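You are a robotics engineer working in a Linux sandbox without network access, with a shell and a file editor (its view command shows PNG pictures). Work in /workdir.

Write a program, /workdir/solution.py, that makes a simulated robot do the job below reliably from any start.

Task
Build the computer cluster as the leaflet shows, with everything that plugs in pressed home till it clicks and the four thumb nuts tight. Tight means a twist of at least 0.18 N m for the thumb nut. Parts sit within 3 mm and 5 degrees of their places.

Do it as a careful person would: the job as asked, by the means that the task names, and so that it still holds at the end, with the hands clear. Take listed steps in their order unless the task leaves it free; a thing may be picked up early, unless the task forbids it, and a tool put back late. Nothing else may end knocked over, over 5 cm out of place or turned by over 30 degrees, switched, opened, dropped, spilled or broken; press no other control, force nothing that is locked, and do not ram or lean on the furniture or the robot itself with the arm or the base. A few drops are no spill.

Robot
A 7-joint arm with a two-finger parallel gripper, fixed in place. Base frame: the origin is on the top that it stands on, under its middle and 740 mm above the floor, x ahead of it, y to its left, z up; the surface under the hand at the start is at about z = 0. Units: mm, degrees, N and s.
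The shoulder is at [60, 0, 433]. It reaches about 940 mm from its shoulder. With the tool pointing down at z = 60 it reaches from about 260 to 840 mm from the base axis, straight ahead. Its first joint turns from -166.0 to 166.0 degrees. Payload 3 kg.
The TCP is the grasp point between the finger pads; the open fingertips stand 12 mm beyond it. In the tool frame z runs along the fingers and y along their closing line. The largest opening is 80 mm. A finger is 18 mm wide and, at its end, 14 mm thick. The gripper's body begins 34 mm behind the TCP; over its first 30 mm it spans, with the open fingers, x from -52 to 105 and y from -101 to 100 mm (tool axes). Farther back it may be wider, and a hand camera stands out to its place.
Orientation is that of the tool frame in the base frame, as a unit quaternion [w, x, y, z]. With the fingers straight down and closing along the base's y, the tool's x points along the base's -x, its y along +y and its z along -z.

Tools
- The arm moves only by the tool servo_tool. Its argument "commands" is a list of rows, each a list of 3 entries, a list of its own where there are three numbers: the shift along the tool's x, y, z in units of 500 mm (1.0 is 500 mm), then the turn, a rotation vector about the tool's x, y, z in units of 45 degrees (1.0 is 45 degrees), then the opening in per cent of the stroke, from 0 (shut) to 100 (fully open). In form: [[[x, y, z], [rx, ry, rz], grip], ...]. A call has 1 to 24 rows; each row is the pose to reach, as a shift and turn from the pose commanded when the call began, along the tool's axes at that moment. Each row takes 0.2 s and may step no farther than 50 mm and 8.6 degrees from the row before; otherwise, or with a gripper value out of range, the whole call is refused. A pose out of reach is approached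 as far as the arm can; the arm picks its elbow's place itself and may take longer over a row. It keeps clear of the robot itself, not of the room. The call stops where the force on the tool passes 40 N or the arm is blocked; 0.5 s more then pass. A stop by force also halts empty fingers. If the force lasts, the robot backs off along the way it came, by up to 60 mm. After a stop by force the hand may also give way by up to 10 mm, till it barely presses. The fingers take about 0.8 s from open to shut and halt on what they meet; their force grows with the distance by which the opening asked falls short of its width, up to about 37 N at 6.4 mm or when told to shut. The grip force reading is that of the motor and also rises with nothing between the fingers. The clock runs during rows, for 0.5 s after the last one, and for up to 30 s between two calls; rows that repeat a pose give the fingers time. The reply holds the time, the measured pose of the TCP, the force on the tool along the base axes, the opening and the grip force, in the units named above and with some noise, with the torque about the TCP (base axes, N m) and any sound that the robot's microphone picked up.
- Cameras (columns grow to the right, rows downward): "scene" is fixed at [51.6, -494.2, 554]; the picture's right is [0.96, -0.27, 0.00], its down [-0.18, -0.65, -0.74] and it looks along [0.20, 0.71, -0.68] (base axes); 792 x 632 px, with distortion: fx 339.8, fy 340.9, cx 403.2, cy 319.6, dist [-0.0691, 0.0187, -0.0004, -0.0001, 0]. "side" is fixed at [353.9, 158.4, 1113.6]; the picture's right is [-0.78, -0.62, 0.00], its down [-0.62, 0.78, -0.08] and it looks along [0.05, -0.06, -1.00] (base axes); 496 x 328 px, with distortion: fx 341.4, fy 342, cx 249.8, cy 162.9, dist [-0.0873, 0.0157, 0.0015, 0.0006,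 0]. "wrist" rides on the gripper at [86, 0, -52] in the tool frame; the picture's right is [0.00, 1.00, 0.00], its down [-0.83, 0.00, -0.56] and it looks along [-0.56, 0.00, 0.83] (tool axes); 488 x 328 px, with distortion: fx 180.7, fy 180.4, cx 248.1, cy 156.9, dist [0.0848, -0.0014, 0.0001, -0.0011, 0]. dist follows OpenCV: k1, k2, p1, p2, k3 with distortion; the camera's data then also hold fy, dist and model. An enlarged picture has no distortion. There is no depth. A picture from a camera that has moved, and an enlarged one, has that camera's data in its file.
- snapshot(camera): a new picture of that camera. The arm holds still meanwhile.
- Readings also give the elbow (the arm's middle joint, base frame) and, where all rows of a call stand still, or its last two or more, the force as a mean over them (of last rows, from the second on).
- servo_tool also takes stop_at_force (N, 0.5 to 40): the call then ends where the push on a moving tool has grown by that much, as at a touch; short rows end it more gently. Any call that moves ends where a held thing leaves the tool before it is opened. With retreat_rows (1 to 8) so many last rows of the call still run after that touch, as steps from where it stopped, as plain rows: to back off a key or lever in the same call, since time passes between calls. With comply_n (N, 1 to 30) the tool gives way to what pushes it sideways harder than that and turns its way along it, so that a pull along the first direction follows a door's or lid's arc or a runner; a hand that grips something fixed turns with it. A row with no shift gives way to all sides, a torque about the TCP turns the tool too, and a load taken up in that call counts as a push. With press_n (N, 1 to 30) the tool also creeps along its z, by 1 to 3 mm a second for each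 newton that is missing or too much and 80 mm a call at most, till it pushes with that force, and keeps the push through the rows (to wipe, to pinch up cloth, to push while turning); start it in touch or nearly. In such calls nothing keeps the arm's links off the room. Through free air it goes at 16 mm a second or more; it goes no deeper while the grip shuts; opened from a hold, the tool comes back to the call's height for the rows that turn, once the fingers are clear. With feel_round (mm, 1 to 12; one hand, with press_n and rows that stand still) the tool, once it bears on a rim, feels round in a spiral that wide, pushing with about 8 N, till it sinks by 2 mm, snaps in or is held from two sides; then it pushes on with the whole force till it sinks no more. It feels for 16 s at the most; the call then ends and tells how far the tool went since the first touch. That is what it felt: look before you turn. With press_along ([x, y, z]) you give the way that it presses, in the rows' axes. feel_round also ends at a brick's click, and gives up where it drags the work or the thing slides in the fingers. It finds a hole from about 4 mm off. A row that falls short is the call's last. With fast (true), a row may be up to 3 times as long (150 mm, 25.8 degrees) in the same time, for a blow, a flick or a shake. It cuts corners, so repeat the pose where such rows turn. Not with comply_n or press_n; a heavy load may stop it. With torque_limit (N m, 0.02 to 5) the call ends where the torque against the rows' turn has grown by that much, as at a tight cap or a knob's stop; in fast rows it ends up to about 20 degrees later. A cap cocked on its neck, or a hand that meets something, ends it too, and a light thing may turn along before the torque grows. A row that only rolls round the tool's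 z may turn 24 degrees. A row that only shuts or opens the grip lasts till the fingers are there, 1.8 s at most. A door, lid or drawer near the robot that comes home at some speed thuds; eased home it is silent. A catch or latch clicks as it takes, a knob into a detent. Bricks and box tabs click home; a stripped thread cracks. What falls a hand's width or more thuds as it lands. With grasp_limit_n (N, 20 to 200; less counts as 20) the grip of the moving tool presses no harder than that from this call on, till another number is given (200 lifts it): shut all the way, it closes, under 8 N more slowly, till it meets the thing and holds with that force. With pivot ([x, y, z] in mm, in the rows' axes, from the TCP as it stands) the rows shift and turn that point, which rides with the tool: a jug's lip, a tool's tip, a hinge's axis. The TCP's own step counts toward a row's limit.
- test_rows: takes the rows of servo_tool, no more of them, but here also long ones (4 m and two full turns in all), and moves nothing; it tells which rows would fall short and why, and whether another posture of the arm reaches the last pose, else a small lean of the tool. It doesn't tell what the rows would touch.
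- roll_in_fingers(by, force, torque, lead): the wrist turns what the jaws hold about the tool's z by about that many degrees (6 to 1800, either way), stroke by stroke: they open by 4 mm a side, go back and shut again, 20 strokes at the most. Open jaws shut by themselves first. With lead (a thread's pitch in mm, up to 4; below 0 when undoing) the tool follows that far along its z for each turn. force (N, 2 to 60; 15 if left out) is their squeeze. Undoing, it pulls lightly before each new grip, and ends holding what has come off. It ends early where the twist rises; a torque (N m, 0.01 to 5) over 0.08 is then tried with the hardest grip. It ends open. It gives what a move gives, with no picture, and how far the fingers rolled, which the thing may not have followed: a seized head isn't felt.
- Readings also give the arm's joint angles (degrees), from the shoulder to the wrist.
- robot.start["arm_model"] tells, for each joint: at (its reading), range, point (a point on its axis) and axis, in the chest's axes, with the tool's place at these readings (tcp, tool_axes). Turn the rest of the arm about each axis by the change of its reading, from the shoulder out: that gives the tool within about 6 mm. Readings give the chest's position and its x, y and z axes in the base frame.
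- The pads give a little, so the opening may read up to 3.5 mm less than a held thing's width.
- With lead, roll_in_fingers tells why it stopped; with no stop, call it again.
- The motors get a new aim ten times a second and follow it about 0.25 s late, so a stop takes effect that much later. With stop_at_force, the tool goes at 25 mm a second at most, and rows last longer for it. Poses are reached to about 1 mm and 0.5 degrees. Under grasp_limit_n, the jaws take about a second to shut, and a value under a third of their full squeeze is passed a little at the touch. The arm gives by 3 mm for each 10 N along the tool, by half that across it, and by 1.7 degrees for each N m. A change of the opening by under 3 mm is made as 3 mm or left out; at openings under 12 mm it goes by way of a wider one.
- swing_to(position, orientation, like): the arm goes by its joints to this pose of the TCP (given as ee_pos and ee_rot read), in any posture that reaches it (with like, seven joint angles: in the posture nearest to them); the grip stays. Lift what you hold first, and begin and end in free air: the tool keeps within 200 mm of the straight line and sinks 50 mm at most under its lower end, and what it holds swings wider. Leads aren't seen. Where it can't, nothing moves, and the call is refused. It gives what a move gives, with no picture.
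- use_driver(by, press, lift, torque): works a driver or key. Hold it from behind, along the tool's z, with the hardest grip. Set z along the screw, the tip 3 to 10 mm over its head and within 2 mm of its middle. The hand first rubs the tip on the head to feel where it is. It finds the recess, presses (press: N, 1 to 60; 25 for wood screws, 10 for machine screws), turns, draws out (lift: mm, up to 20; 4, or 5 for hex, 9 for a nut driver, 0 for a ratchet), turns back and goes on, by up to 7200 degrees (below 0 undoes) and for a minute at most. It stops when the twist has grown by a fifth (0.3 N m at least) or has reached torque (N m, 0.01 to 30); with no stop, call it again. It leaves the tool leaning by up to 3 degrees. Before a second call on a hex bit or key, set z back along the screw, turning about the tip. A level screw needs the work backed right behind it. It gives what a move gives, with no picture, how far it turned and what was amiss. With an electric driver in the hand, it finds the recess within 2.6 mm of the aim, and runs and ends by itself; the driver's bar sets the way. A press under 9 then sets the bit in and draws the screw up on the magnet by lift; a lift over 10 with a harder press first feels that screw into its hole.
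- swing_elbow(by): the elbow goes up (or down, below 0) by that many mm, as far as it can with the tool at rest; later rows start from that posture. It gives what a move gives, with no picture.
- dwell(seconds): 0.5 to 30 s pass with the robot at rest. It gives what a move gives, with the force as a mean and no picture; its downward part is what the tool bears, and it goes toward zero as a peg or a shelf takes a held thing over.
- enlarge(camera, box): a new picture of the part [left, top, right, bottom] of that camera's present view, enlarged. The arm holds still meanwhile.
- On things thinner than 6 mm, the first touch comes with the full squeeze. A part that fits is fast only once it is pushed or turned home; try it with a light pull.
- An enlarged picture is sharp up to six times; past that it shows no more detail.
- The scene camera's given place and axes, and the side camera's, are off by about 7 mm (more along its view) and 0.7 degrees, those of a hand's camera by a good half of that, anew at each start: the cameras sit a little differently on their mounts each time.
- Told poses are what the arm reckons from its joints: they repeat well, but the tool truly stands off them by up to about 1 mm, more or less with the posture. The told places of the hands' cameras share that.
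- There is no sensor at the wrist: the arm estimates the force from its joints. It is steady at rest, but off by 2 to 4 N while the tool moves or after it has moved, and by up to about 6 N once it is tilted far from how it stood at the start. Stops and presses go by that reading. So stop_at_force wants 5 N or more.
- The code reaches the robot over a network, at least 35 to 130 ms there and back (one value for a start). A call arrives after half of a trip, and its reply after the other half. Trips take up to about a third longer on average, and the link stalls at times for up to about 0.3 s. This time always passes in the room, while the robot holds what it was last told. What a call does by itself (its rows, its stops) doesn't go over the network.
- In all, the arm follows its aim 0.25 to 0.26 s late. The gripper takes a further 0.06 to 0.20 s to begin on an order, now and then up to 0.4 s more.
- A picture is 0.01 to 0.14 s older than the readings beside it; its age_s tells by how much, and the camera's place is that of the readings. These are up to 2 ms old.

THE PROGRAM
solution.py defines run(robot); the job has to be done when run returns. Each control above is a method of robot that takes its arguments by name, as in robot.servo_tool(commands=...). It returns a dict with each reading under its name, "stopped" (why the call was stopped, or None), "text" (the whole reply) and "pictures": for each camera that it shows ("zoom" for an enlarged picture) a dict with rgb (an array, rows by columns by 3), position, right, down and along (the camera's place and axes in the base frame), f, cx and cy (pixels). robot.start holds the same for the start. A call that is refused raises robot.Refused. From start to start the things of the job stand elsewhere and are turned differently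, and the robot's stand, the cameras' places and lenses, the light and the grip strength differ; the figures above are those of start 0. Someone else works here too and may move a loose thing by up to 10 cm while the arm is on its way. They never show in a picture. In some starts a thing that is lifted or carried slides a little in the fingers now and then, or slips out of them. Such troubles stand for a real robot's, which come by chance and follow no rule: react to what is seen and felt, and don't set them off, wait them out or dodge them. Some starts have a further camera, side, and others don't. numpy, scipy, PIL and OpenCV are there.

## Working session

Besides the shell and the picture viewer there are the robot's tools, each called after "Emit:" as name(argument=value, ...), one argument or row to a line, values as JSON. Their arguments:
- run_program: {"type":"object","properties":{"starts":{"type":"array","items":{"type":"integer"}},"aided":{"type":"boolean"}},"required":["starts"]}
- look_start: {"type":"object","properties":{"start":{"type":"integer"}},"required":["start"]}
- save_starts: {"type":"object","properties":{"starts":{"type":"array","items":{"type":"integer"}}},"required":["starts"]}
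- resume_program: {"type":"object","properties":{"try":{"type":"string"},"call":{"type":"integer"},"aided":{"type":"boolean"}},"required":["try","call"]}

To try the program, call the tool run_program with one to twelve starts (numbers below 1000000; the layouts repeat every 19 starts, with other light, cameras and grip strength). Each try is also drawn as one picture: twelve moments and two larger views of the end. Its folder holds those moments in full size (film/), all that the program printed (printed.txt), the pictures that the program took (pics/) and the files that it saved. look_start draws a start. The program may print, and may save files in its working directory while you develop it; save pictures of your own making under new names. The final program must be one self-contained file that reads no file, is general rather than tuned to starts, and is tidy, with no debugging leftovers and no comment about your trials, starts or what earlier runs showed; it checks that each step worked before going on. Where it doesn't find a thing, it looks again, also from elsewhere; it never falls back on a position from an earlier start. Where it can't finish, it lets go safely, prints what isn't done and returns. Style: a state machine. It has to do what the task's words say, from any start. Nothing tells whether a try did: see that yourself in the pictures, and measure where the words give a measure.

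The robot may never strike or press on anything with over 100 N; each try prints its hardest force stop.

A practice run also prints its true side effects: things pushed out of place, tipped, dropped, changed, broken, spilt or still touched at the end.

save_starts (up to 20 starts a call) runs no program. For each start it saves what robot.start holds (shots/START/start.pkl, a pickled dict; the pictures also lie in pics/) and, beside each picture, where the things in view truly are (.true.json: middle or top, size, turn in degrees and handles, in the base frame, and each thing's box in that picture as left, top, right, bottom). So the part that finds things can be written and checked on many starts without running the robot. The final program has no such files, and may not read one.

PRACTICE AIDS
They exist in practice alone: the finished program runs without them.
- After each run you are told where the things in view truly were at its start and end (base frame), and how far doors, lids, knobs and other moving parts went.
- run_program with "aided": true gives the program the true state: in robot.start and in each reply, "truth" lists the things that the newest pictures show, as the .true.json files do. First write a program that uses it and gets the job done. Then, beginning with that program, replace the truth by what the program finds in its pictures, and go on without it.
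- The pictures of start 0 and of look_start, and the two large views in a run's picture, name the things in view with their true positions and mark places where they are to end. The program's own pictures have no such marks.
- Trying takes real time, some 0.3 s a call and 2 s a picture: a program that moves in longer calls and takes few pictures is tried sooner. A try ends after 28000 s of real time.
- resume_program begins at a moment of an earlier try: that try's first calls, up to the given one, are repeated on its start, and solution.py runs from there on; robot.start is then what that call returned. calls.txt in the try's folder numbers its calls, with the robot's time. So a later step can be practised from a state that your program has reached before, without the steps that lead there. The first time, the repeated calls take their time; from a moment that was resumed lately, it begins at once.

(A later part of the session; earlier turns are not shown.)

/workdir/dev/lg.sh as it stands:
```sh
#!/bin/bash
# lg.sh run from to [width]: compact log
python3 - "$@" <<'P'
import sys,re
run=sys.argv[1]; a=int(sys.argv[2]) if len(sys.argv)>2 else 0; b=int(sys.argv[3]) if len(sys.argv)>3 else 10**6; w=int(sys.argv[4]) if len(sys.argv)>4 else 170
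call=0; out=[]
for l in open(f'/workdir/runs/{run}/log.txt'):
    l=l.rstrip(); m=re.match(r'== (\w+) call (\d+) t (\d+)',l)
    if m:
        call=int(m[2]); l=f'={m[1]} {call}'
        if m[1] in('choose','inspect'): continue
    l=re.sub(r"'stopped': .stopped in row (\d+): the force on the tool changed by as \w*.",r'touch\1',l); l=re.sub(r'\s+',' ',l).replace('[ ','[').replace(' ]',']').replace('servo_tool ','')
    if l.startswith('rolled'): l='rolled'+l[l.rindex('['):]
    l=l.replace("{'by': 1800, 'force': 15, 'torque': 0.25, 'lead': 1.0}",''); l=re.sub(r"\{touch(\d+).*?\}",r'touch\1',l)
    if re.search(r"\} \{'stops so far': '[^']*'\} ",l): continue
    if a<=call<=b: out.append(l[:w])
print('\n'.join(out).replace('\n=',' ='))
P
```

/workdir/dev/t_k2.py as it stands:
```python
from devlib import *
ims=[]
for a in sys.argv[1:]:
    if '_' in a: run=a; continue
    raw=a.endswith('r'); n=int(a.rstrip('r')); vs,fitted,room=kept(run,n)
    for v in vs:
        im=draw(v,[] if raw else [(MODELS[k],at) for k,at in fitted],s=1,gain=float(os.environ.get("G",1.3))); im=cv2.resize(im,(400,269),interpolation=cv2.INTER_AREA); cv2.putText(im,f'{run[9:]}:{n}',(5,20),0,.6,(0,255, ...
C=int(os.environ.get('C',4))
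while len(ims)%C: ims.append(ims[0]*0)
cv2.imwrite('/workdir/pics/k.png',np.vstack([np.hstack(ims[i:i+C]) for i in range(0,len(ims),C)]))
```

```bash
cd /workdir/dev; cat p4_body.py p5_room.py
```

```text
# ----------------------------------------------------------------------------- the robot's body

class Hull:
    """A convex piece of the hand."""

    def __init__(self, corners):
        self.corners = np.array(corners, float)
        planes = np.unique(ConvexHull(self.corners).equations.round(4), axis=0)
        self.normals, self.offsets = planes[:, :3].T, planes[:, 3]

    def distance(self, points):
        return (self.normals.T @ points.reshape(-1, 3).T + self.offsets[:, None]).max(0).reshape(points.shape[:-1])

    def hides(self, points, eye, margin):
        start = points @ self.normals + self.offsets - margin
        fall = start - (eye @ self.normals + self.offsets - margin)
        cross = start / np.where(np.abs(fall) < 1e-6, 1e-6, fall)
        return np.where(fall > 0, cross, 0).max(-1).clip(0) < np.where(fall > 0, 1, cross).min(-1).clip(None, 1)


def prism(outline, half_width):
    """A piece of the hand from its outline in the tool's x and z."""
    return Hull([(x, y, z) for x, z in outline for y in (-half_width, half_width)])


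FINGERTIP, PALM, STROKE = 12.0, -34.0, 80.0
HOME = np.array([0, -20, 0, 135, 0, 65, 0.0])
HAND_BODY = [prism([(-18, -33), (18, -33), (-25, -44), (25, -44), (-33, -104), (33, -104)], 103),
             prism([(-54, -44), (-20, -44), (-54, -104), (-20, -104)], 19),
             prism([(72, -59), (94, -46), (113, -70), (92, -85)], 17),
             prism([(20, -68), (20, -90), (90, -62), (90, -85)], 17)]


class Hand:
    """The hand in the tool's frame, at one opening."""

    def __init__(self, opening):
        outline = [(9, 0, FINGERTIP), (9, 13.5, FINGERTIP), (9, 13.5, -5.5), (10.5, 0, PALM), (10.5, 25, -23), (10.5, 25, PALM)]
        self.fingers = [Hull([(end * x, side * (opening / 2 + y), z) for x, y, z in outline for end in (-1, 1)])
                        for side in (-1, 1)]
        self.pieces = self.fingers + HAND_BODY
        self.corners = np.vstack([piece.corners for piece in self.pieces])

    def distance(self, points):
        return np.min([piece.distance(points) for piece in self.pieces], axis=0)

    def hides(self, points, eye, margin=0.8):
        return np.any([piece.hides(points, eye, margin) for piece in self.fingers + HAND_BODY[:1]], axis=0)


@lru_cache(maxsize=None)
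def hand_at(opening):
    return Hand(opening)


class Chain:
    """The arm's kinematics. Its methods take many postures at once."""

    # link, joint whose point it is measured from with the arm stretched, offset, radius
    BALLS = [(0, 1, (-15, 0, -300), 100), (0, 1, (0, 0, -190), 72), (0, 1, (0, 0, -100), 82), (0, 1, (0, 0, 0), 110),
             (2, 3, (0, -45, 0), 66), (2, 3, (0, 45, 0), 66), (3, 3, (-82, 0, 90), 64), (4, 4, (0, 0, -200), 60),
             (4, 4, (0, 65, -110), 55), (4, 4, (0, 70, 0), 64), (5, 4, (0, 0, 0), 57), (5, 4, (-88, 0, -10), 55),
             (6, 4, (-88, 0, 70), 50), (6, 4, (-40, 0, 80), 42)]
    TRUNK = 4

    def __init__(self, start):
        model = start["arm_model"]
        chest = pose(start["chest position"], np.array(start["chest axes"]).T)
        self.lo, self.hi = np.array(model["range"]).T
        self.points, self.axes = carry(chest, model["point"]), unit(np.array(model["axis"]) @ chest[:3, :3].T)
        back = self.links(-np.array([model["at"]]))[0]
        self.points = np.array([carry(t, point) for t, point in zip(back, self.points)])
        self.axes = np.einsum("jab,jb->ja", back[:, :3, :3], self.axes)
        self.tip = back[-1] @ chest @ pose(model["tcp"], Rotation.from_matrix(np.array(model["tool_axes"]).T).as_matrix())
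        self.shoulder = self.points[1]
        self.ball_links = [link for link, *_ in self.BALLS]
        self.ball_places = np.array([np.r_[self.points[joint] + offset, 1] for _, joint, offset, _ in self.BALLS])
        self.radii = np.array([radius for *_, radius in self.BALLS], float)
        self.trunk = self.ball_places[:self.TRUNK, :3]

    def links(self, q):
        cross = np.cross(AXES, self.axes[:, None])
        a = np.radians(q)[..., None, None]
        spin = AXES + np.sin(a) * cross + (1 - np.cos(a)) * (cross @ cross)
        links = np.zeros(q.shape + (4, 4))
        links[..., :3, :3], links[..., 3, 3] = spin, 1
        links[..., :3, 3] = self.points - np.einsum("njab,jb->nja", spin, self.points)
        for k in range(1, 7):
            links[:, k] = links[:, k - 1] @ links[:, k]
        return links

    def tool(self, q):
        return self.links(np.atleast_2d(q))[:, -1].reshape(np.shape(q)[:-1] + (4, 4)) @ self.tip

    def balls(self, q):
        return np.einsum("nkab,kb->nka", self.links(q)[:, self.ball_links], self.ball_places)[..., :3]

    def margin(self, q):
        """Degrees left to the nearest stop."""
        return np.minimum(q - self.lo, self.hi - q).min(-1)

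    def eased(self, q):
        """The postures, drawn back from the stops."""
        return np.clip(q, self.lo + 4, self.hi - 4)

    def strain(self, q):
        """How awkward a posture is, and the slope of that."""
        low, high = np.exp((self.lo - q) / 10), np.exp((q - self.hi) / 10)
        aside = np.array([0, 0, 1, 0, 0.2, 0, 0]) / 150 ** 2
        return (low + high + aside * q ** 2).sum(-1), (high - low) / 10 + 2 * aside * q

    def solve(self, goals, q, steps, ease=0.0):
        """Moves postures to their goals, the shortest way as the servo does, or with ease away from the stops.

        Gives the postures and which of them got there.
        """
        for step in range(steps + 1):
            links = self.links(q)
            tool = links[:, -1] @ self.tip
            swivel = Rotation.from_matrix(goals[..., :3, :3] @ tool[:, :3, :3].transpose(0, 2, 1)).as_rotvec()
            error = np.c_[goals[..., :3, 3] - tool[:, :3, 3], 300 * swivel]
            if step == steps:
                return q, np.linalg.norm(error, axis=1) < 1.5
            axes = np.einsum("njab,jb->nja", links[..., :3, :3], self.axes)
            points = np.einsum("njab,jb->nja", links[..., :3, :3], self.points) + links[..., :3, 3]
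            slope = np.concatenate([np.cross(axes, tool[:, None, :3, 3] - points), 300 * axes], 2) * np.radians(1)
            drift = np.clip(-ease * self.strain(q)[1], -6, 6) * (step < steps - 4)
            gram = slope.transpose(0, 2, 1) @ slope + 0.01 * np.eye(6)
            rest = error - np.einsum("nj,nja->na", drift, slope)
            change = drift + (slope @ np.linalg.solve(gram, rest[..., None]))[..., 0]
            change *= np.minimum(1, 25 / np.abs(change).max(1, keepdims=True).clip(1e-9))
            q = np.clip(q + change, self.lo, self.hi)

    def legs(self, a, b):
        """Postures that split a swing into parts in which the tool stays near the straight line."""
        places = self.tool(np.linspace(a, b, 9))[:, :3, 3]
        stray = np.linalg.norm(places - np.linspace(places[0], places[-1], 9), axis=1).max()
        if stray > 100 or places[:, 2].min() < min(places[0, 2], places[-1, 2]) - 30 or np.abs(a - b)[:6].max() > 80:
            return self.legs(a, (a + b) / 2) + self.legs((a + b) / 2, b)
        return [b] if np.abs(a - b).max() > 0.05 else []

    def postures(self, goals, near):
        """Several tries at a posture for each goal: an array goals x tries x 7, and which are good."""
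        goals = np.array(goals)
        seeds = np.array([near] + [(0, 25, side * 40 * flip, 140, side * (20 + 120 * flip), 25 - 40 * flip, 0)
                                   for side in (-1, 1) for flip in (0, 1)], float)
        q = np.tile(seeds, (len(goals), 1, 1))
        q[:, 1:, 0] = heading((goals[:, :3, 3] - self.shoulder).T)[:, None] - 0.6 * seeds[1:, 2]
        goals, q = np.repeat(goals, len(seeds), 0), q.reshape(-1, 7)
        for _ in range(3):
            own = self.tool(q)[:, :3, :3].transpose(0, 2, 1) @ goals[:, :3, :3]
            roll = np.degrees(np.arctan2(own[:, 1, 0] - own[:, 0, 1], own[:, 0, 0] + own[:, 1, 1]))
            middle = (self.lo[6] + self.hi[6]) / 2
            q[:, 6] = np.clip((q[:, 6] + roll - middle + 180) % 360 - 180 + middle, self.lo[6], self.hi[6])
            q, there = self.solve(goals, q, 10, ease=200)
        return q.reshape(-1, len(seeds), 7), (there & (self.margin(q) > 3)).reshape(-1, len(seeds))


# ----------------------------------------------------------------------------- room to move

FAR, AIR = 30.0, 22.0  # gaps that don't matter, and those that swings keep
COLUMN = 100.0  # the robot keeps its hand this far from its first axis
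TABLE, WALL = (1250.0, 750.0), 230.0  # the leaflet stands in the table's middle, this far from the wall
DOWN = pose(axes=np.diag([-1.0, 1.0, -1.0]))


def pointing(place, yaw, tilt=0.0):
    """A pose of the tool, fingers down, whose camera looks towards yaw; tilt raises its gaze."""
    return moved(turn(EZ, yaw) @ DOWN @ turn(EY, -tilt), place)


class Room:
    """The things round the robot, and the room that they leave it."""

    def __init__(self, chain):
        self.chain, self.things, self.refused = chain, [Thing("stand", UPRIGHT)], np.zeros((0, 7))

    def of(self, *kinds):
        return [thing for thing in self.things if thing.kind in kinds]

    def but(self, *skipped):
        return [thing for thing in self.things if thing not in skipped]

    def near(self, thing, gap):
        """The other things that come within some gap of a thing."""
        return [other for other in self.but(thing) if other.distance(carry(thing.at, thing.model.shell[::5])).min() < gap]

    def uppermost(self, host):
        """The last plate that was built onto a host, or the host itself."""
        plates = [plate for kind in ("deck", "board") for plate in self.of(kind) if plate.site and plate.root is host.root]
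        return (plates + [host])[0]

    def shift(self, thing, at):
        """Gives a thing a new pose; what it carries or is built into goes along."""
        change = at @ inverse(thing.at)
        for other in self.things:
            if other is thing or other.root is thing.root and not (thing.site and thing.loose):
                other.at = change @ other.at

    @property
    def table(self):
        """The table's frame: from the middle of the leaflet's lower edge, y towards the wall."""
        at = self.of("leaflet")[0].at
        return flat(*at[:2, 3], 0, heading(at[:, 0]))

    def on_table(self, points):
        return carry(inverse(self.table), points) if self.of("leaflet") else 0 * points

    def wall_gap(self, points):
        return WALL - self.on_table(points)[..., 1]

    def places(self, step, margin=0):
        """Places all over the part of the table that the arm can reach."""
        places = lattice(np.arange(-50, 1000, step), np.arange(-900, 900, step), [0.0])
        x, y, _ = self.on_table(places).T
        reach = np.linalg.norm((places - self.chain.shoulder)[:, :2], axis=1)
        inside = np.minimum(TABLE[0] / 2 - np.abs(x), TABLE[1] / 2 - np.abs(y - WALL + TABLE[1] / 2))
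        return places[(inside > margin) & (reach < 900) & (reach > 90)]

    def hand_gaps(self, tools, opening, things, far=FAR):
        """How near the hand comes in each pose to each thing that is not far; None stands for the wall and the robot."""
        hand, backs = hand_at(round(opening, 1)), inverse(tools)
        corners = carry(tools, hand.corners)
        balls = hand.distance(carry(backs, np.vstack([self.chain.trunk] + [thing.middle for thing in things]))).T
        trunk = balls[:Chain.TRUNK] - self.chain.radii[:Chain.TRUNK, None]
        column = np.linalg.norm((corners - self.chain.shoulder)[..., :2], axis=-1) - COLUMN
        gaps = {None: np.minimum(np.minimum(self.wall_gap(corners), column).min(1), trunk.min(0)).clip(None, FAR)}
        lo, hi = corners.min(1) - far, corners.max(1) + far
        for thing, distances in zip(things, balls[Chain.TRUNK:]):
            rows = distances < thing.model.radius + far
            if rows.any():
                points = carry(thing.at, thing.model.shell)
                rows &= ((points.max(0) > lo) & (points.min(0) < hi)).all(1)
            if rows.any():
                points = points[((points > lo[rows].min(0)) & (points < hi[rows].max(0))).all(1)]
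                gaps[thing] = np.full(len(tools), FAR)
                gaps[thing][rows] = np.minimum(hand.distance(carry(backs[rows], points)).min(1, initial=FAR),
                                               thing.distance(corners[rows]).min(1))
        return gaps

    def load_gaps(self, model, poses, things, far=FAR):
        """The same for a thing in the hand."""
        points = carry(poses, model.shell[::1 + len(model.shell) // 400])
        lo, hi = points.min(1) - far, points.max(1) + far
        gaps = {None: self.wall_gap(points).min(1).clip(None, FAR)}
        for thing in things:
            rows = ((thing.corners.max(0) > lo) & (thing.corners.min(0) < hi)).all(1)
            if rows.any():
                gaps[thing] = np.full(len(poses), FAR)
                gaps[thing][rows] = thing.distance(points[rows]).min(1).clip(None, FAR)
                if model.radius > 100:
                    studs = carry(inverse(poses[rows]) @ thing.at, thing.model.shell[::3])
                    gaps[thing][rows] = np.minimum(gaps[thing][rows], model.distance(studs).min(1))
        return gaps

    def arm_gap(self, q):
        """How near the arm's links come to anything, in each posture."""
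        balls, radii = self.chain.balls(q)[:, Chain.TRUNK:], self.chain.radii[Chain.TRUNK:]
        gap = np.minimum(balls[..., 2], self.wall_gap(balls))
        for thing in self.of("stand", "leaflet", "base"):
            gap = np.minimum(gap, thing.distance(balls))
        trunk = np.linalg.norm(balls[:, 3:, None] - self.chain.trunk, axis=-1) - self.chain.radii[:Chain.TRUNK]
        gap[:, 3:] = np.minimum(gap[:, 3:], trunk.min(-1))
        return (gap - radii).min(1)

    def allowed(self, q):
        """Which postures are unlike those that the robot has refused."""
        return (np.abs(q[:, None] - self.refused).max(-1) > 6).all(-1)

    def air(self, tools, opening, load):
        """The room all round the hand and its load (a thing and the tool's pose in its frame), in each pose."""
        things = self.but(load and load[0])
        gaps = self.hand_gaps(tools, opening, things)
        gaps = [gaps.pop(None) + 17, *gaps.values(), lowest(tools, hand_at(round(opening, 1)).corners)]
        if load:
            model, poses = load[0].model, tools @ inverse(load[1])
            gaps += [*self.load_gaps(model, poses, things).values(), lowest(poses, model.corners)]
        return np.min(gaps, axis=0)

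    def headroom(self, tool, opening, load):
        """How far the tool has to rise to be in free air."""
        rises = np.arange(0, 150, 15)
        air = self.air(np.array([moved(tool, rise * EZ) for rise in rises]), opening, load)
        return rises[np.argmax(air > min(air.max() - 4, AIR))]

    def air_at(self, q, opening, load):
        return np.minimum(self.air(self.chain.tool(q), opening, load), self.arm_gap(q) + 12)

    def swing_is_free(self, a, b, least, air, opening, load):
        """Whether the arm keeps some air, straight by its joints from one posture to another; least is due at the ends."""
        corners = hand_at(STROKE).corners
        corners = np.vstack([corners, carry(inverse(load[1]), load[0].model.corners)]) if load else corners
        length = np.linalg.norm(np.diff(carry(self.chain.tool(np.linspace(a, b, 9)), corners), axis=0), axis=2).max(1).sum()
        way = np.linspace(0, length, 3 + int(length / air))
        due = np.minimum(np.minimum(least[0] + 0.1 * way, least[1] + 0.1 * way[::-1]), air)
        return (self.air_at(np.linspace(a, b, len(way)), opening, load) >= due).all()

    def refuges(self, q):
        """Postures like this one, ever farther out in the free air."""
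        tool = self.chain.tool(q)
        out = unit((tool[:3, 3] - self.chain.shoulder) * [1, 1, 0])
        goals = [moved(tool, 35 * EZ), moved(tool, 80 * EZ), moved(tool, 70 * out)]
        goals += [self.midway(tool, z) for z in (tool[2, 3] + 10, 200, 340)]
        return [*self.bent(q, goals), *self.chain.eased([q - [0, 22, 0, 0, 0, 0, 0], np.r_[heading(out), HOME[1:6], q[6]]])]

    def midway(self, tool, height):
        """The tool's pose, moved to some height and to a handy distance from the robot."""
        out = (tool[:3, 3] - self.chain.shoulder) * [1, 1, 0]
        return moved(tool, unit(out) * np.clip(np.linalg.norm(out), 380, 560) - out + (height - tool[2, 3]) * EZ)

    def bent(self, q, goals):
        return self.chain.eased(self.chain.solve(np.array(goals), np.tile(q, (len(goals), 1)), 15)[0])

    def route(self, a, b, opening, load):
        """The postures by way of which the arm gets from a to b, or None. In a tight place less air has to do."""
        low, random = self.chain.tool(np.array([a, b]))[:, 2, 3].min(), np.random.default_rng(len(self.refused))
        between = [stop for q in np.linspace(a, b, 5)[1:-1]
                   for stop in self.bent(q, [self.midway(self.chain.tool(q), low + rise) for rise in (10, 60, 130)])]
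        stops = np.array(self.refuges(a) + between + self.refuges(b))
        for air, scatter in ((AIR, 8), (14, 16), (12, 25), (8, 0)):
            good = stops[self.allowed(stops) & (self.air_at(stops, opening, load) > air)]
            way = self.way_through(np.array([a, *good, b]), air, opening, load)
            if way:
                return [q for leg in zip(way, way[1:]) for q in self.chain.legs(*leg)]
            stops = np.vstack([stops, self.chain.eased(np.repeat([a, b], 2 * scatter, 0) + random.normal(0, scatter, (4 * scatter, 7)))])
        return None

    def way_through(self, stops, air, opening, load):
        """The best free way from the first of some postures to the last, or None. A load is kept low."""
        @lru_cache(maxsize=None)
        def free(i, k):
            return self.swing_is_free(stops[i], stops[k], least[[i, k]], air, opening, load)

        least = self.air_at(stops, opening, load) - 4
        heights = lowest(self.chain.tool(stops) @ inverse(load[1]), load[0].model.corners).clip(0) if load else 0 * stops[:, 0]
        lengths = np.linalg.norm((stops[:, None] - stops) * [1, 1, 1, 1, 0.5, 0.5, 0.2], axis=-1)
        lengths = 20 + lengths * (1 + ((heights[:, None] + heights) / 140) ** 2)
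        for _ in range(300):
            onward, way = dijkstra(lengths, indices=len(stops) - 1, return_predecessors=True)[1], [0]
            while onward[way[-1]] >= 0:
                way.append(onward[way[-1]])
            blocked = next((edge for edge in zip(way, way[1:]) if not free(*edge)), None)
            if not blocked:
                return list(stops[way]) if len(way) > 1 else None
            lengths[blocked] = lengths[blocked[::-1]] = 0
        return None

    def follow(self, paths, near):
        """For each path of the tool the best posture at its start from which the arm follows it, and its cost."""
        paths = np.array(paths)
        starts, good = self.chain.postures(paths[:, 0], near)
        shape, q, good = good.shape, starts.reshape(-1, 7), good.ravel()
        cost = self.chain.strain(q)[0] + np.abs(q - near).max(1) / 200
        good &= self.allowed(q)
        for k in range(paths.shape[1]):
            q, there = self.chain.solve(np.repeat(paths[:, k], shape[1], 0), q, 4)
            good &= there & (self.chain.margin(q) > 3) & (self.arm_gap(q) > 5)
        cost = np.where(good, cost + self.chain.strain(q)[0], np.inf).reshape(shape)
        return starts[np.arange(len(paths)), cost.argmin(1)], cost.min(1)

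    def over(self, thing):
        """The loose things that lie on a thing."""
        back, found = inverse(thing.at), []
        for other in self.but(thing):
            if other.loose and thing.distance(other.middle) < other.model.radius + 20:
                points = carry(other.at, other.model.shell)
                points = points[thing.distance(points) > 1]
                above = [thing.model.hides(carry(back, points + aside), carry(back, thing.middle - 1e5 * EZ))
                         for aside in 1.5 * lattice([-1, 1], [-1, 1], [0])]
                found += [other] * int(np.all(above, axis=0).sum() > 2)
        return found

    def screens(self, thing, eye, spot):
        """The things that may hide some of a thing, round a spot, from an eye."""
        return [other for other in self.but(thing) if other.distance(np.linspace(eye, spot, 5)).min() < 60]

    def hidden(self, points, eye, things=()):
        """Which points the leaflet, the stand, the robot's trunk or some more things hide from an eye."""
        sight = unit(eye - points)[:, None]
        way = self.chain.trunk - points[:, None]
        behind = (np.linalg.norm(np.cross(way, sight), axis=-1) < self.chain.radii[:Chain.TRUNK]) & ((way * sight).sum(-1) > 0)
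        behind = behind.any(1)
        for thing in [*self.of("stand", "leaflet"), *things]:
            back = inverse(thing.at)
            behind |= thing.model.hides(carry(back, points), carry(back, eye))
        return behind
```

```bash
cd /workdir/dev; cat p6_plan.py
```

```text
# ----------------------------------------------------------------------------- grips and moves

HALF_TURNS = [UPRIGHT, turn(EZ, 180)]
SPINS = [turn(EZ, yaw) for yaw in range(0, 360, 30)]
LEANS = [UPRIGHT] + [turn(spin[:3, 0], lean) for lean in (20, 40) for spin in SPINS[::2]]
ALIKE = {"fuse": HALF_TURNS, "deck": HALF_TURNS, "nut": SPINS, "spacer": SPINS}

# the blocks by which things can be held, each with the axis along which the jaws close
HOLDS = {
    "card": [(MODELS["red"].solids[0], 1), (MODELS["red"].solids[0], 2), (MODELS["red"].solids[1], 1),
             (Solid((-0.75, 12.2), (-22, 22), (20, 35.8)), 0)],
    **{kind: [(body, 0), (body, 1), (Solid((tab.lo[0], tab.hi[0]), (-8, 8), (tab.lo[2], body.hi[2])), 2)]
       for kind in ("drive", "power", "fuse") for body, tab in [MODELS[kind].solids[:2]]},
    "spacer": [(Solid((-3, 3), (-7.5, 7.5), (0, 60)), 1)], "nut": [(Solid((-3, 3), (-12.7, 12.7), (5, 16)), 1)],
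    "board": [(solid, 0) for solid in MODELS["board"].solids if solid.colour in ("blue", "yellow")],
    "deck": [(MODELS["deck"].solids[0], axis) for axis in (0, 1)],
}
HOLDERS = {**{colour: {"card tray": CARD_HOLDERS} for colour in CARD_COLOURS},
           "drive": {"card tray": DRIVE_HOLDERS, "power tray": [POWER_HOLDER]}, "power": {"power tray": [POWER_HOLDER]},
           "fuse": {"card tray": CARD_HOLDERS, "power tray": [FUSE_HOLDER]}}
PLAY, CLOSEST, HOVER, DROP, DRAG = 3.5, 1.0, 50.0, 2.5, 70.0
IN_THE_WAY = 5.0
CAMERA = np.array([86.0, 0.0, -52.0])


def alike(kind):
    return np.array(ALIKE.get(kind, [UPRIGHT]))


def guises(thing):
    """The poses that a thing may as well be said to have. Round things get a level y axis."""
    at = thing.at
    if thing.kind in ("spacer", "nut"):
        at = at @ turn(EZ, heading(at[2, :2]))
    ends = [at, at @ shift(z=60) @ turn(EX, 180)] if thing.kind == "spacer" else [at]
    return np.vstack([end @ alike(thing.kind) for end in ends if end[2, 2] > -0.5 or len(ends) == 1])


class Grips:
    """Ways to hold a thing: the tool's poses in its frame, the widths held, costs, and a number for each direction."""

    def __init__(self, tools, widths, costs, families):
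        self.tools, self.widths, self.costs, self.families = (np.array(v) for v in (tools, widths, costs, families))

    def only(self, rows):
        return Grips(self.tools[rows], self.widths[rows], self.costs[rows], self.families[rows])


def grips_of(kind, ends):
    """The grips on a kind of thing that come from above at each end of a move.

    Good ones cover much of a block's face and lie near the thing's middle.
    """
    pad, found = lattice(spread(-9, 9, 2.5), [0], spread(-5.5, FINGERTIP, 2.5)), []
    ups = [np.vstack([site.poses[:, 2, :3] for site in sites]) for sites in ends]
    for (block, axis), tilt in itertools.product(HOLDS["card" if kind in CARD_COLOURS else kind], range(0, 360, 5)):
        frame, half = pose(block.middle, np.roll(AXES, axis - 1, 0)), np.roll(block.half, 1 - axis)
        hand = frame @ turn(EY, tilt)
        if any((up @ hand[:3, 2]).min() > -np.cos(np.radians(sites[0].steepest)) for up, sites in zip(ups, ends)):
            continue
        tip, ticks = carry(turn(EY, tilt), [(-9, 0, FINGERTIP), (9, 0, FINGERTIP)]), []
        for k in (0, 2):  # from where the fingertips nearly reach the block's far side
            way, step = np.sign(tip[:, k].sum()), np.clip(half[k] / 4, 1.2, 3.5)
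            deepest = half[k] - 1.6 - (way * tip[:, k]).max() if abs(tip[:, k].mean()) > 5 and half[k] > 3 else 0
            ticks.append((way or 1) * deepest + step * np.arange(-24, 25))
        places = lattice(ticks[0], [0], ticks[1])
        places = places[(np.abs(places) < half + 12).all(1)]
        points = places[:, None] + carry(turn(EY, tilt), pad)
        touch = (0.5 + (half - np.abs(points))[..., ::2] / 2.4).clip(0, 1).prod(-1)
        area = touch.mean(1) * 18 * 17.5
        centres = np.einsum("np,npa->na", touch, points) / (touch.sum(1, keepdims=True) + 1e-6)
        lever = np.linalg.norm(carry(frame, centres) - MODELS[kind].middle, axis=1)
        astray = np.linalg.norm(centres - points.mean(1), axis=1)
        cost, good = 60 / (area + 1) + (lever / 30) ** 2 + (astray / 14) ** 2, area > 14
        for side in HALF_TURNS[:1 if kind in ALIKE else 2]:
            tools = np.tile(np.float32(hand @ side), (good.sum(), 1, 1))
            tools[:, :3, 3] = carry(frame, places[good])
            found.append((tools, np.full(len(tools), 2 * half[1]), cost[good], np.full(len(tools), len(found))))
    return Grips(*map(np.concatenate, zip(*found))) if found else None


def way_up(tools):
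    """The direction in which the fingers leave a thing: as nearly upward as runs along their pads."""
    return unit(EZ - tools[..., :3, 1] * tools[..., 2, 1:2])


def tightness(gap, blocked=np.inf):
    return np.where(gap < CLOSEST, blocked, np.exp(-np.maximum(gap - CLOSEST, 0) / 2.5))


class Site:
    """Somewhere for a thing to be: poses in a host's frame or on the table.

    depth tells how deep it goes in there, roll how far the hand has to turn it either way, and play how far
    each finger stands off it when the jaws are open.
    """

    def __init__(self, use, host, poses, depth=0.0, cost=0.0, roll=0.0):
        self.use, self.host, self.local, self.depth, self.cost, self.roll = use, host, np.array(poses), depth, cost, roll
        self.steepest, self.easy_tilt = (4, 17) if roll else (32, 17) if use == "goal" else (68, 65)
        self.play = PLAY / 2 if host and not roll else PLAY

    @property
    def poses(self):
        return self.host.at @ self.local if self.host else self.local


class End:
    """One end of a move: what each grip costs in each pose of the thing there, as far as that has been checked."""

    def __init__(self, room, thing, sites, grips, near, fixed):
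        self.room, self.thing, self.grips, self.near, self.fixed = room, thing, grips, near, fixed
        self.sites = [site for site in sites for _ in site.local]
        self.poses = np.vstack([site.poses for site in sites])
        self.plain = np.array([self.plain_cost(site, at) for site, at in zip(self.sites, self.poses)], np.float32)
        self.tight, self.effort = np.full_like(self.plain, -1), np.full_like(self.plain, 0.45)
        self.cost = self.plain
        self.blockers, self.postures = {}, {}
        self.others = [other for other in room.but(thing) if other.distance(self.poses[:, :3, 3]).min() < 200]

    def plain_cost(self, site, at):
        """What the hand's tilt, its nearness to the table and, where it rolls, its being off the axis cost."""
        rows = np.float32(at[2]) @ self.grips.tools
        tilt, cost = np.degrees(np.arccos(np.clip(-rows[:, 2], -1, 1))), np.full(len(rows), np.inf)
        for width in np.unique(self.grips.widths):
            fit = (tilt < site.steepest) & (self.grips.widths == width)
            floor = (rows[fit, :3] @ hand_at(round(width + 2 * site.play, 1)).corners.T).min(1, initial=1e3) + rows[fit, 3]
            cost[fit] = site.cost + tightness(floor) + (tilt[fit] / site.easy_tilt) ** 2
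        pressed = site.use == "goal" and self.thing.kind in PLUGS
        return cost + (site.roll / 5 + pressed / 70) * (self.grips.tools[:, :2, 3] ** 2).sum(1)

    def least_costs(self, guess):
        """Each grip's cost in its best pose; guess stands for the clearance of directions that weren't looked at."""
        self.cost = self.plain + np.where(self.tight < 0, np.float32(guess), self.tight) + self.effort
        return self.cost.min(0)

    def paths(self, places, rows):
        """The tool's poses from above down to the grip, and through its rolls there."""
        tools = self.poses[places] @ self.grips.tools[rows]
        rise = np.array([self.sites[k].depth for k in places])[:, None] + HOVER
        paths = np.repeat(tools[:, None], 5, 1)
        paths[..., :3, 3] += (rise * [1, 0.55, 0.28, 0.1, 0])[..., None] * way_up(tools)[:, None]
        roll = self.sites[0].roll
        rolls = [tools[:, None] @ turn(EZ, roll * part) for part in (0.5, 1, 0.5, 0, -0.5, -1, -0.5, 0) if roll]
        return np.hstack([paths, *rolls])

    def gaps(self, place, row):
        """How near the hand and the thing come to each other thing on the way."""
        path, site, model = self.paths([place], [row])[0], self.sites[place], self.thing.model
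        opening, others = round(self.grips.widths[row] + 2 * site.play, 1), self.others
        gaps = {other: gap.min() for other, gap in self.room.hand_gaps(path, opening, others, 12).items()}
        if site.use != "here":
            others = [other for other in others if other.loose or site.use == "table"]
            for other, gap in self.room.load_gaps(model, path @ inverse(self.grips.tools[row]), others, 12).items():
                gaps[other] = min(gaps.get(other, FAR), gap.min())
        gaps = {other: gap - (other.doubt if other else 0) for other, gap in gaps.items()}
        own = hand_at(opening).distance(carry(inverse(path[2:5]) @ self.poses[place], model.shell)).min()
        in_hand = len(self.grips.tools) == 1
        return {**gaps, self.thing: FAR if own > site.play - 0.5 else max(own, CLOSEST) if in_hand else own}

    def check_clearance(self, rows):
        """Checks some grips; the others of their direction can have at most as much more room as they lie apart."""
        new = [key for key in zip(self.cost[:, rows].argmin(0), rows) if key not in self.blockers]
        for place, row in new:
            kin = np.flatnonzero(self.grips.families == self.grips.families[row])
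            off = np.linalg.norm(self.grips.tools[kin, :3, 3] - self.grips.tools[row, :3, 3], axis=1)
            gaps = self.gaps(place, row)
            movable = [other for other in gaps if other not in (None, self.thing, *self.fixed) and other.loose]
            least = sum(tightness(gap + off, IN_THE_WAY if other in movable else np.inf) for other, gap in gaps.items())
            self.tight[place, kin] = np.maximum(self.tight[place, kin], least + 0.25)
            self.tight[place, row] = least[kin == row][0]
            self.blockers[place, row] = [other for other in movable if gaps[other] < CLOSEST]
        return len(new)

    def check_reach(self, rows):
        keys = zip(self.cost[:, rows].argmin(0), self.grips.families[rows])
        new = {key: row for key, row in zip(keys, rows) if key not in self.postures}
        if new:
            paths = self.paths([place for place, _ in new], list(new.values()))
            for (place, family), path, q, cost in zip(new, paths, *self.room.follow(paths[:, ::2], self.near)):
                mouth = carry(self.poses[place], (self.sites[place].depth - 6) * EZ + lattice([-4, 4], [-8, 8], [8]))
                screens = [other for other in self.others if other.kind not in FURNITURE]
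                eye = carry(path[2], CAMERA)
                blind = self.room.hidden(mouth, eye, screens).mean() + max(0, 1 - 2 * unit(eye - mouth.mean(0))[2])
                self.postures[place, family] = q
                self.effort[place, self.grips.families == family] = 0.4 * cost + 1.5 * blind * bool(self.sites[place].host)
        return len(new)

    def stop(self, row):
        """The best way to use this grip, or None if that has yet to be checked."""
        place = self.cost[:, row].argmin()
        q, blockers = self.postures.get((place, self.grips.families[row])), self.blockers.get((place, row))
        return None if q is None or blockers is None else Stop(self.sites[place], self.poses[place], q, blockers)


Stop = namedtuple("Stop", "site at q blockers")
Move = namedtuple("Move", "cost grip width stops")


def plan(room, thing, ends, near, limit, fixed, grips=None):
    """The cheapest grip that works at each end of a move; an end is a list of sites. None if none costs under limit.

    Loose things may be in its way, but not the fixed ones. Grips like those that have failed cost more.
    """
    grips = all(ends) and (grips or grips_of(thing.kind, ends))
    if not grips:
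        return None
    for sites in ends:
        grips = grips.only(np.isfinite(End(room, thing, sites, grips, near, fixed).plain.min(0)))
    for failed in thing.failed:
        grips.costs += 0.7 * np.exp(-np.linalg.norm((grips.tools - failed)[:, :3] * [3, 3, 3, 0.1], axis=(1, 2)))
    ends = [End(room, thing, sites, grips, near, fixed) for sites in ends]
    for tries in range(1000):
        hopeful = grips.costs + sum(end.least_costs(0.3) for end in ends)
        total = grips.costs + sum(end.least_costs(0.3 + tries / 60) for end in ends)
        rows = np.flatnonzero(hopeful < limit)
        rows = rows[np.argsort(total[rows])]
        if not len(rows):
            break
        best, stops = rows[0], [end.stop(rows[0]) for end in ends]
        if all(stops):
            return Move(total[best], np.float64(grips.tools[best]), grips.widths[best], stops)
        leaders = rows[np.sort(np.unique(grips.families[rows], return_index=True)[1])]
        if not any(end.check_clearance(leaders[:1]) for end in ends):
            any(end.check_reach(leaders[:12]) for end in ends)
    return None


def holders(room, thing):
    """The holders that a plug-in part can stand in. It is let go a little above their rims."""
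    return [Site("holder", tray, [shift(*place, HOLDER_TOP + DROP) @ side for side in HALF_TURNS], -thing.model.lo[2] - DROP, 2.5)
            for kind, places in HOLDERS.get(thing.kind, {}).items() for tray in room.of(kind) for place in places]


def handiness(room, things, places):
    """How good places on the table are for taking something from among these things, and the space there."""
    out = (places - room.chain.shoulder) * [1, 1, 0]
    marks = places + 10 * EZ - np.multiply.outer([0, 70], unit(out))
    space = np.min([thing.distance(marks + height * EZ).min(0) for thing in things for height in (0, 70)], axis=0)
    space = np.minimum(space, room.wall_gap(places) - 100)
    reach = np.linalg.norm(out, axis=1)
    return 10 + np.minimum(space, 120) / 20 - np.abs(reach - 510) / 120 - (reach - 740).clip(0) / 12, space


def handy_poses(room, thing, rest, place):
    """Poses of a thing at a place; a plug-in part that lies is turned so that the hand can come at it aslant."""
    poses = np.array([resting(thing.model, spin @ rest, place[None])[0] for spin in SPINS])
    if thing.kind not in PLUGS or abs(rest[2, 2]) > 0.5:
        return poses[::3]
    paths = np.array([[pointing(place + height * EZ, heading(at[:, 2]), -50) for height in (70, 15)] for at in poses])
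    gaps = np.min([*room.hand_gaps(paths[:, 1], 50, room.but(thing)).values()], axis=0)
    cost = room.follow(paths, HOME)[1] + tightness(gaps - 10, IN_THE_WAY)
    return poses[np.argsort(cost)[:max(1, min(3, (cost < cost.min() + 1).sum()))]]


def free_spots(room, thing, cost, grips):
    """Sites on the bare table where a thing is easy to take again; in the hand it may also be set down as it hangs."""
    places = room.places(25, 40 + thing.model.radius)
    (worth, space), way = handiness(room, room.but(thing), places), np.linalg.norm(places - thing.middle, axis=1)
    worth = (worth - way / 500) * (space > thing.model.radius + 10) * (way > 60 * thing.moves)
    rests = [(rest, 2.5 * (k > 0)) for k, rest in enumerate(rests_of(thing.kind)) if k == 0 or abs(rest[2, 2]) < 0.5]
    rests += [(DOWN @ pose(axes=grips.tools[0, :3, :3].T), 12)] if grips else []
    return [Site("table", None, handy_poses(room, thing, rest, places[k]), cost=cost + extra)
            for k in peaks(places[:, None], worth, 150, 2) for rest, extra in rests]


def next_move(room, thing, goals, near, fixed=(), grips=None):
    """The move that gets a thing on its way to one of the goals: there, into a holder or to a better spot.

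    Without goals it only gets out of the way. With grips it is in the hand already.
    """
    start = [] if grips else [[Site("here", None, guises(thing))]]
    detour = {"fuse": 9, "drive": 7}.get(thing.kind, 6 if thing.kind in PLUGS else 3.5) + 3 * thing.moves
    best = None
    for sites in (goals, holders(room, thing) if (goals or grips) and not thing.site else []) * (not thing.doubt):
        best = plan(room, thing, start + [sites], near, best.cost if best else 24, fixed, grips) or best
    if (not best or best.cost > detour + 1) and (thing.moves < 3 or grips or not goals):
        spots = free_spots(room, thing, detour if goals else 0, grips)
        best = plan(room, thing, start + [spots], near, best.cost if best else 34, fixed, grips) or best
    return best


def plan_drag(room, thing, near):
    """A way for the shut fingertips to bear on a thing and drag it to a handier place: their path and posture, or None."""
    others, foot, ends = room.but(thing), thing.middle * [1, 1, 0], []
    for way in carry(np.array(SPINS), [EX])[:, 0]:
        places = np.outer(np.linspace(0, DRAG, 13), way)
        gaps = room.load_gaps(thing.model, np.array([moved(thing.at, by) for by in places]), others).values()
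        ends.append(places[np.all([gap > min(gap[0] - 1, 2) for gap in gaps], axis=0).cumprod().sum() - 1])
    worth = handiness(room, room.of("stand", "leaflet", "base"), foot + [0 * EZ, *ends])[0]
    top, tools = foot + thing.corners[:, 2].max() * EZ, []
    for tool in (turn(spin[:3, 0], lean) @ roll @ DOWN for lean in (0, 12, 22, 32) for spin in SPINS[:1 + 11 * lean] for roll in SPINS):
        tips = carry(tool, hand_at(0.0).corners)
        tools.append(moved(tool, top - tips[tips[:, 2] < tips[:, 2].min() + 1].mean(0)))
    for k in np.argsort(-worth[1:])[:min(4, (worth > worth[0] + 0.2).sum())]:
        for some in np.array_split(tools, len(tools) // 36):
            paths = np.array([[moved(tool, by) for by in (HOVER * EZ, 20 * EZ, 0 * EZ, ends[k] / 2, ends[k])] for tool in some])
            gaps = np.min([*room.hand_gaps(paths.reshape(-1, 4, 4), 0.0, others, 12).values()], axis=0).reshape(len(some), -1)
            q, effort = room.follow(paths[:, ::2], near)
            cost = tightness(gaps.min(1) - DOUBT / 2) + 0.4 * effort
            if cost.min() < np.inf:
                return paths[cost.argmin()], q[cost.argmin()]
    return None
```

```bash
cd /workdir/dev; ./lg.sh 024_start25 860 1000 230 | cut -c1-330 | head -70
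```

```text
=lift 861
[129] load drive 0.9 [-1.31 -0.4 -0.] 29.3
[130] note drive 0.81 [0.11 -0.19 -0.21 -0.02 -0.73 -0.15] 29.3 =bring 864
 travel 0 5 =align 869
[131] load drive 0.9 [-0. 0. -0.] 29.3
[132] glance power tray 0.64 [-0.3 0.29 -0.04] [-0. -0. -0.13]
[133] load drive 0.91 [-0. 0. -0.] 29.3
[134] glance power tray 0.69 [0.05 0.1 0.27] [-0. 0.01 0.39] =insert 881
 standoff [0.44 0.78 -0.23] [0.8, 4.4, 2.6]
 standoff [0.44 0.78 -0.23] [0.8, 4.4, 2.6]
[135] load drive 0.87 [-0. 0. -0.] 29.3 =release 887
opened [-0.57 0.57 -0.25] [0.7, 4.4, 2.7]
[136] glance drive 0.34 [0.01 -0.45 0.18] [-0.01 -0.12 -2.14]
 travel 0 1
 travel 0 1
[137] close in site drive 0.57 [0.94 0.1 0.17 -0.51 0.03 0.04] =pick 898
PICK drive 2.2 w10 tcp[0 0 32] -> goal -6° [422. -428. 14.] -5° [246. 21. 27.]
 travel 0 1
[138] glance drive 0.87 [-1.32 0.58 -0.24] [0.11 0.01 -0.12]
at grip [0.34 -0.13 -0.12 -0.37 0.01 -0.03]
[139] note drive 0.26 [-0.02 -0.01 -0.02 0.02 0.06 -0.01] 9.3 =lift 909
[140] load drive 0.73 [0. -0. 0.] 9.3
[141] note drive 0.86 [-0.13 -0.3 0.02 -0.26 -0.44 -0.23] 9.3 =bring 912
 travel 15 3
 REFUSED 913 swing_to {'position': [344.262, 43.299, 222.385], 'orientation': [-0.045, 0.988, 0.005, 0.147], 'like': [13.094, -4.732, -23.854, 163.069, -131.527, -8.46, -58.819]} from [-32.3 26.1 1.7 142.5 -79.9 13.2 -136.1] it fo =align 917
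[142] load drive 0.69 [0. -0. 0.] 9.3
[143] glance board 0.7 [0.34 0.61 0.27] [-0.01 -0.02 -0.12]
[144] load drive 0.62 [-0. 0. 0.] 9.3
[145] glance board 0.73 [0.41 -0.02 0.3] [0.03 -0.04 -0.14] =insert 929
 ! 933 {'stop_at_force': 6} touch4 [-0.3, 0.2, -1.5]
 standoff [-0.12 0.79 4.64] [-0.3, 0.2, -1.5]
 standoff [-0.12 0.79 4.64] [-0.3, 0.2, -1.5]
 standoff [-0.62 0.48 4.34] [-1.4, -3.5, 24.7]
FAULT the drive did not go in =recover 936
[146] load drive 0.78 [-0. 0. -0.] 9.6 =replan 939
REPLAN drive 2.4 w10 tcp[1 1 32] -> goal -5° [247. 22. 28.] =bring 939
 travel 15 1 =align 941
[147] load drive 0.67 [-0. 0. -0.] 9.6
[148] glance board 0.7 [-0.27 0.43 -0.01] [-0. -0.01 -0.05]
[149] load drive 0.62 [-0. 0. -0.] 9.6
[150] glance board 0.72 [0.24 -0.05 -0.] [0.04 -0.06 0.15] =insert 953
 ! 957 {'stop_at_force': 6} touch4 [-0.2, -0.6, 1.0]
 standoff [-0.01 0.32 4.35] [-0.2, -0.6, 1.0]
 standoff [-0.01 0.32 4.35] [-0.2, -0.6, 1.0]
 standoff [-0.42 -1.81 2.25] [-6.2, -4.1, 25.3]
FAULT the drive did not go in =recover 960
[151] load drive 0.52 [1.99 -1.51 -20.63] 9.6 SLID =replan 963
REPLAN drive 4.0 w10 tcp[1 0 30] -> holder 16° [366. 249. 16.] =bring 963
 travel 0 4
 REFUSED 964 swing_to {'position': [475.441, 111.983, 112.631], 'orientation': [-0.039, 0.919, -0.379, 0.102], 'like': [29.097, 30.605, -24.596, 138.683, -92.524, -9.973, -32.609]} from [40.3 39.4 -44.2 126.1 -133. -29. -39.3] it  =align 968
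[152] load drive 0.57 [0. 0. -0.] 9.6
[153] glance card tray 0.74 [-0.37 -0.13 -0.07] [-0.01 -0.01 0.07]
[154] load drive 0.61 [0. 0. 0.] 9.6
[155] glance card tray 0.73 [-0.15 0.1 -0.24] [-0.02 0.03 0.01] =insert 980
 standoff [-0.07 0.89 -0.05] [1.4, -0.1, 0.3]
 standoff [-0.07 0.89 -0.05] [1.4, -0.1, 0.3]
[156] load drive 0.62 [0. 0. -0.] 9.6 =release 986
opened [0.58 -0.38 0.53] [0.1, 0.2, 0.1]
[157] glance drive 0.58 [0.9 -0.48 0.46] [0.39 0.57 -0.16] =pick 990
PICK drive 1.8 w10 tcp[0 0 32] -> goal -5° [366. 248. 14.] -5° [247. 22. 28.]
 travel 0 1
[158] glance drive 0.55 [-1.34 -0.05 0.15] [0.02 -0.05 -0.04]
at grip [-0.21 0.31 0.2 -0.14 0.26 -0.29]
[159] note drive 0.28 [-0.01 -0. -0.02 0. -0.03 -0.] 9.6
```

```bash
cd /workdir/dev; C=3 python3 t_k2.py 024_start25 128r 129r 137r 138r 141r 143 144r 145 145r 151r 157r; grep -n "drive" /workdir/runs/024_start25/log.txt | grep -E "close drive|hunt" | cut -c1-200 | head
```

```text
43:hunt [('drive', [477.0, 324.0, 6.0], 0.71), ('drive', [202.0, 251.0, 8.0], 0.65), ('power', [365.0, -400.0, 14.0], 0.62), ('drive', [328.0, 308.0, 10.0], 0.55), ('power', [144.0, 264.0, 12.0], 0.44
49:[2] close drive [331.42 307.89  11.03] 0.6 moved [3.32 2.6 ] up [ 0.96  0.02 -0.28 15.31]
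54:[3] close drive [200.32 257.95   7.98] 0.26 moved [7.42 8.8 ] up [1.   0.08 0.03 7.47]
69:hunt [('drive', [143.0, 269.0, 17.0], 0.56), ('drive', [218.0, -37.0, 33.0], 0.22)]
80:[5] close drive [203.98 253.46   6.29] 0.74 moved [3.57 0.79] up [1.   0.01 0.08 5.02]
107:[12] close drive [141.94 268.96  16.03] 0.64 moved [1.51 1.33] up [ 1.   -0.01 -0.01 16.21]
458:[125] close drive [300.32 499.52   4.9 ] 0.64 moved [0.31 1.11] up [1.   0.02 0.01 4.68]
591:[168] close drive [ 299.83 -599.41    5.42] 0.79 moved [0.62 4.48] up [ 1.   -0.08  0.01  5.26]
667:[193] close drive [100.4  500.56   4.97] 0.78 moved [0.62 0.76] up [ 1.   -0.    0.01  4.85]
721:[212] close drive [479.08 323.37   7.56] 0.81 moved [3.65 5.76] up [ 0.99 -0.11 -0.03  8.  ]
```

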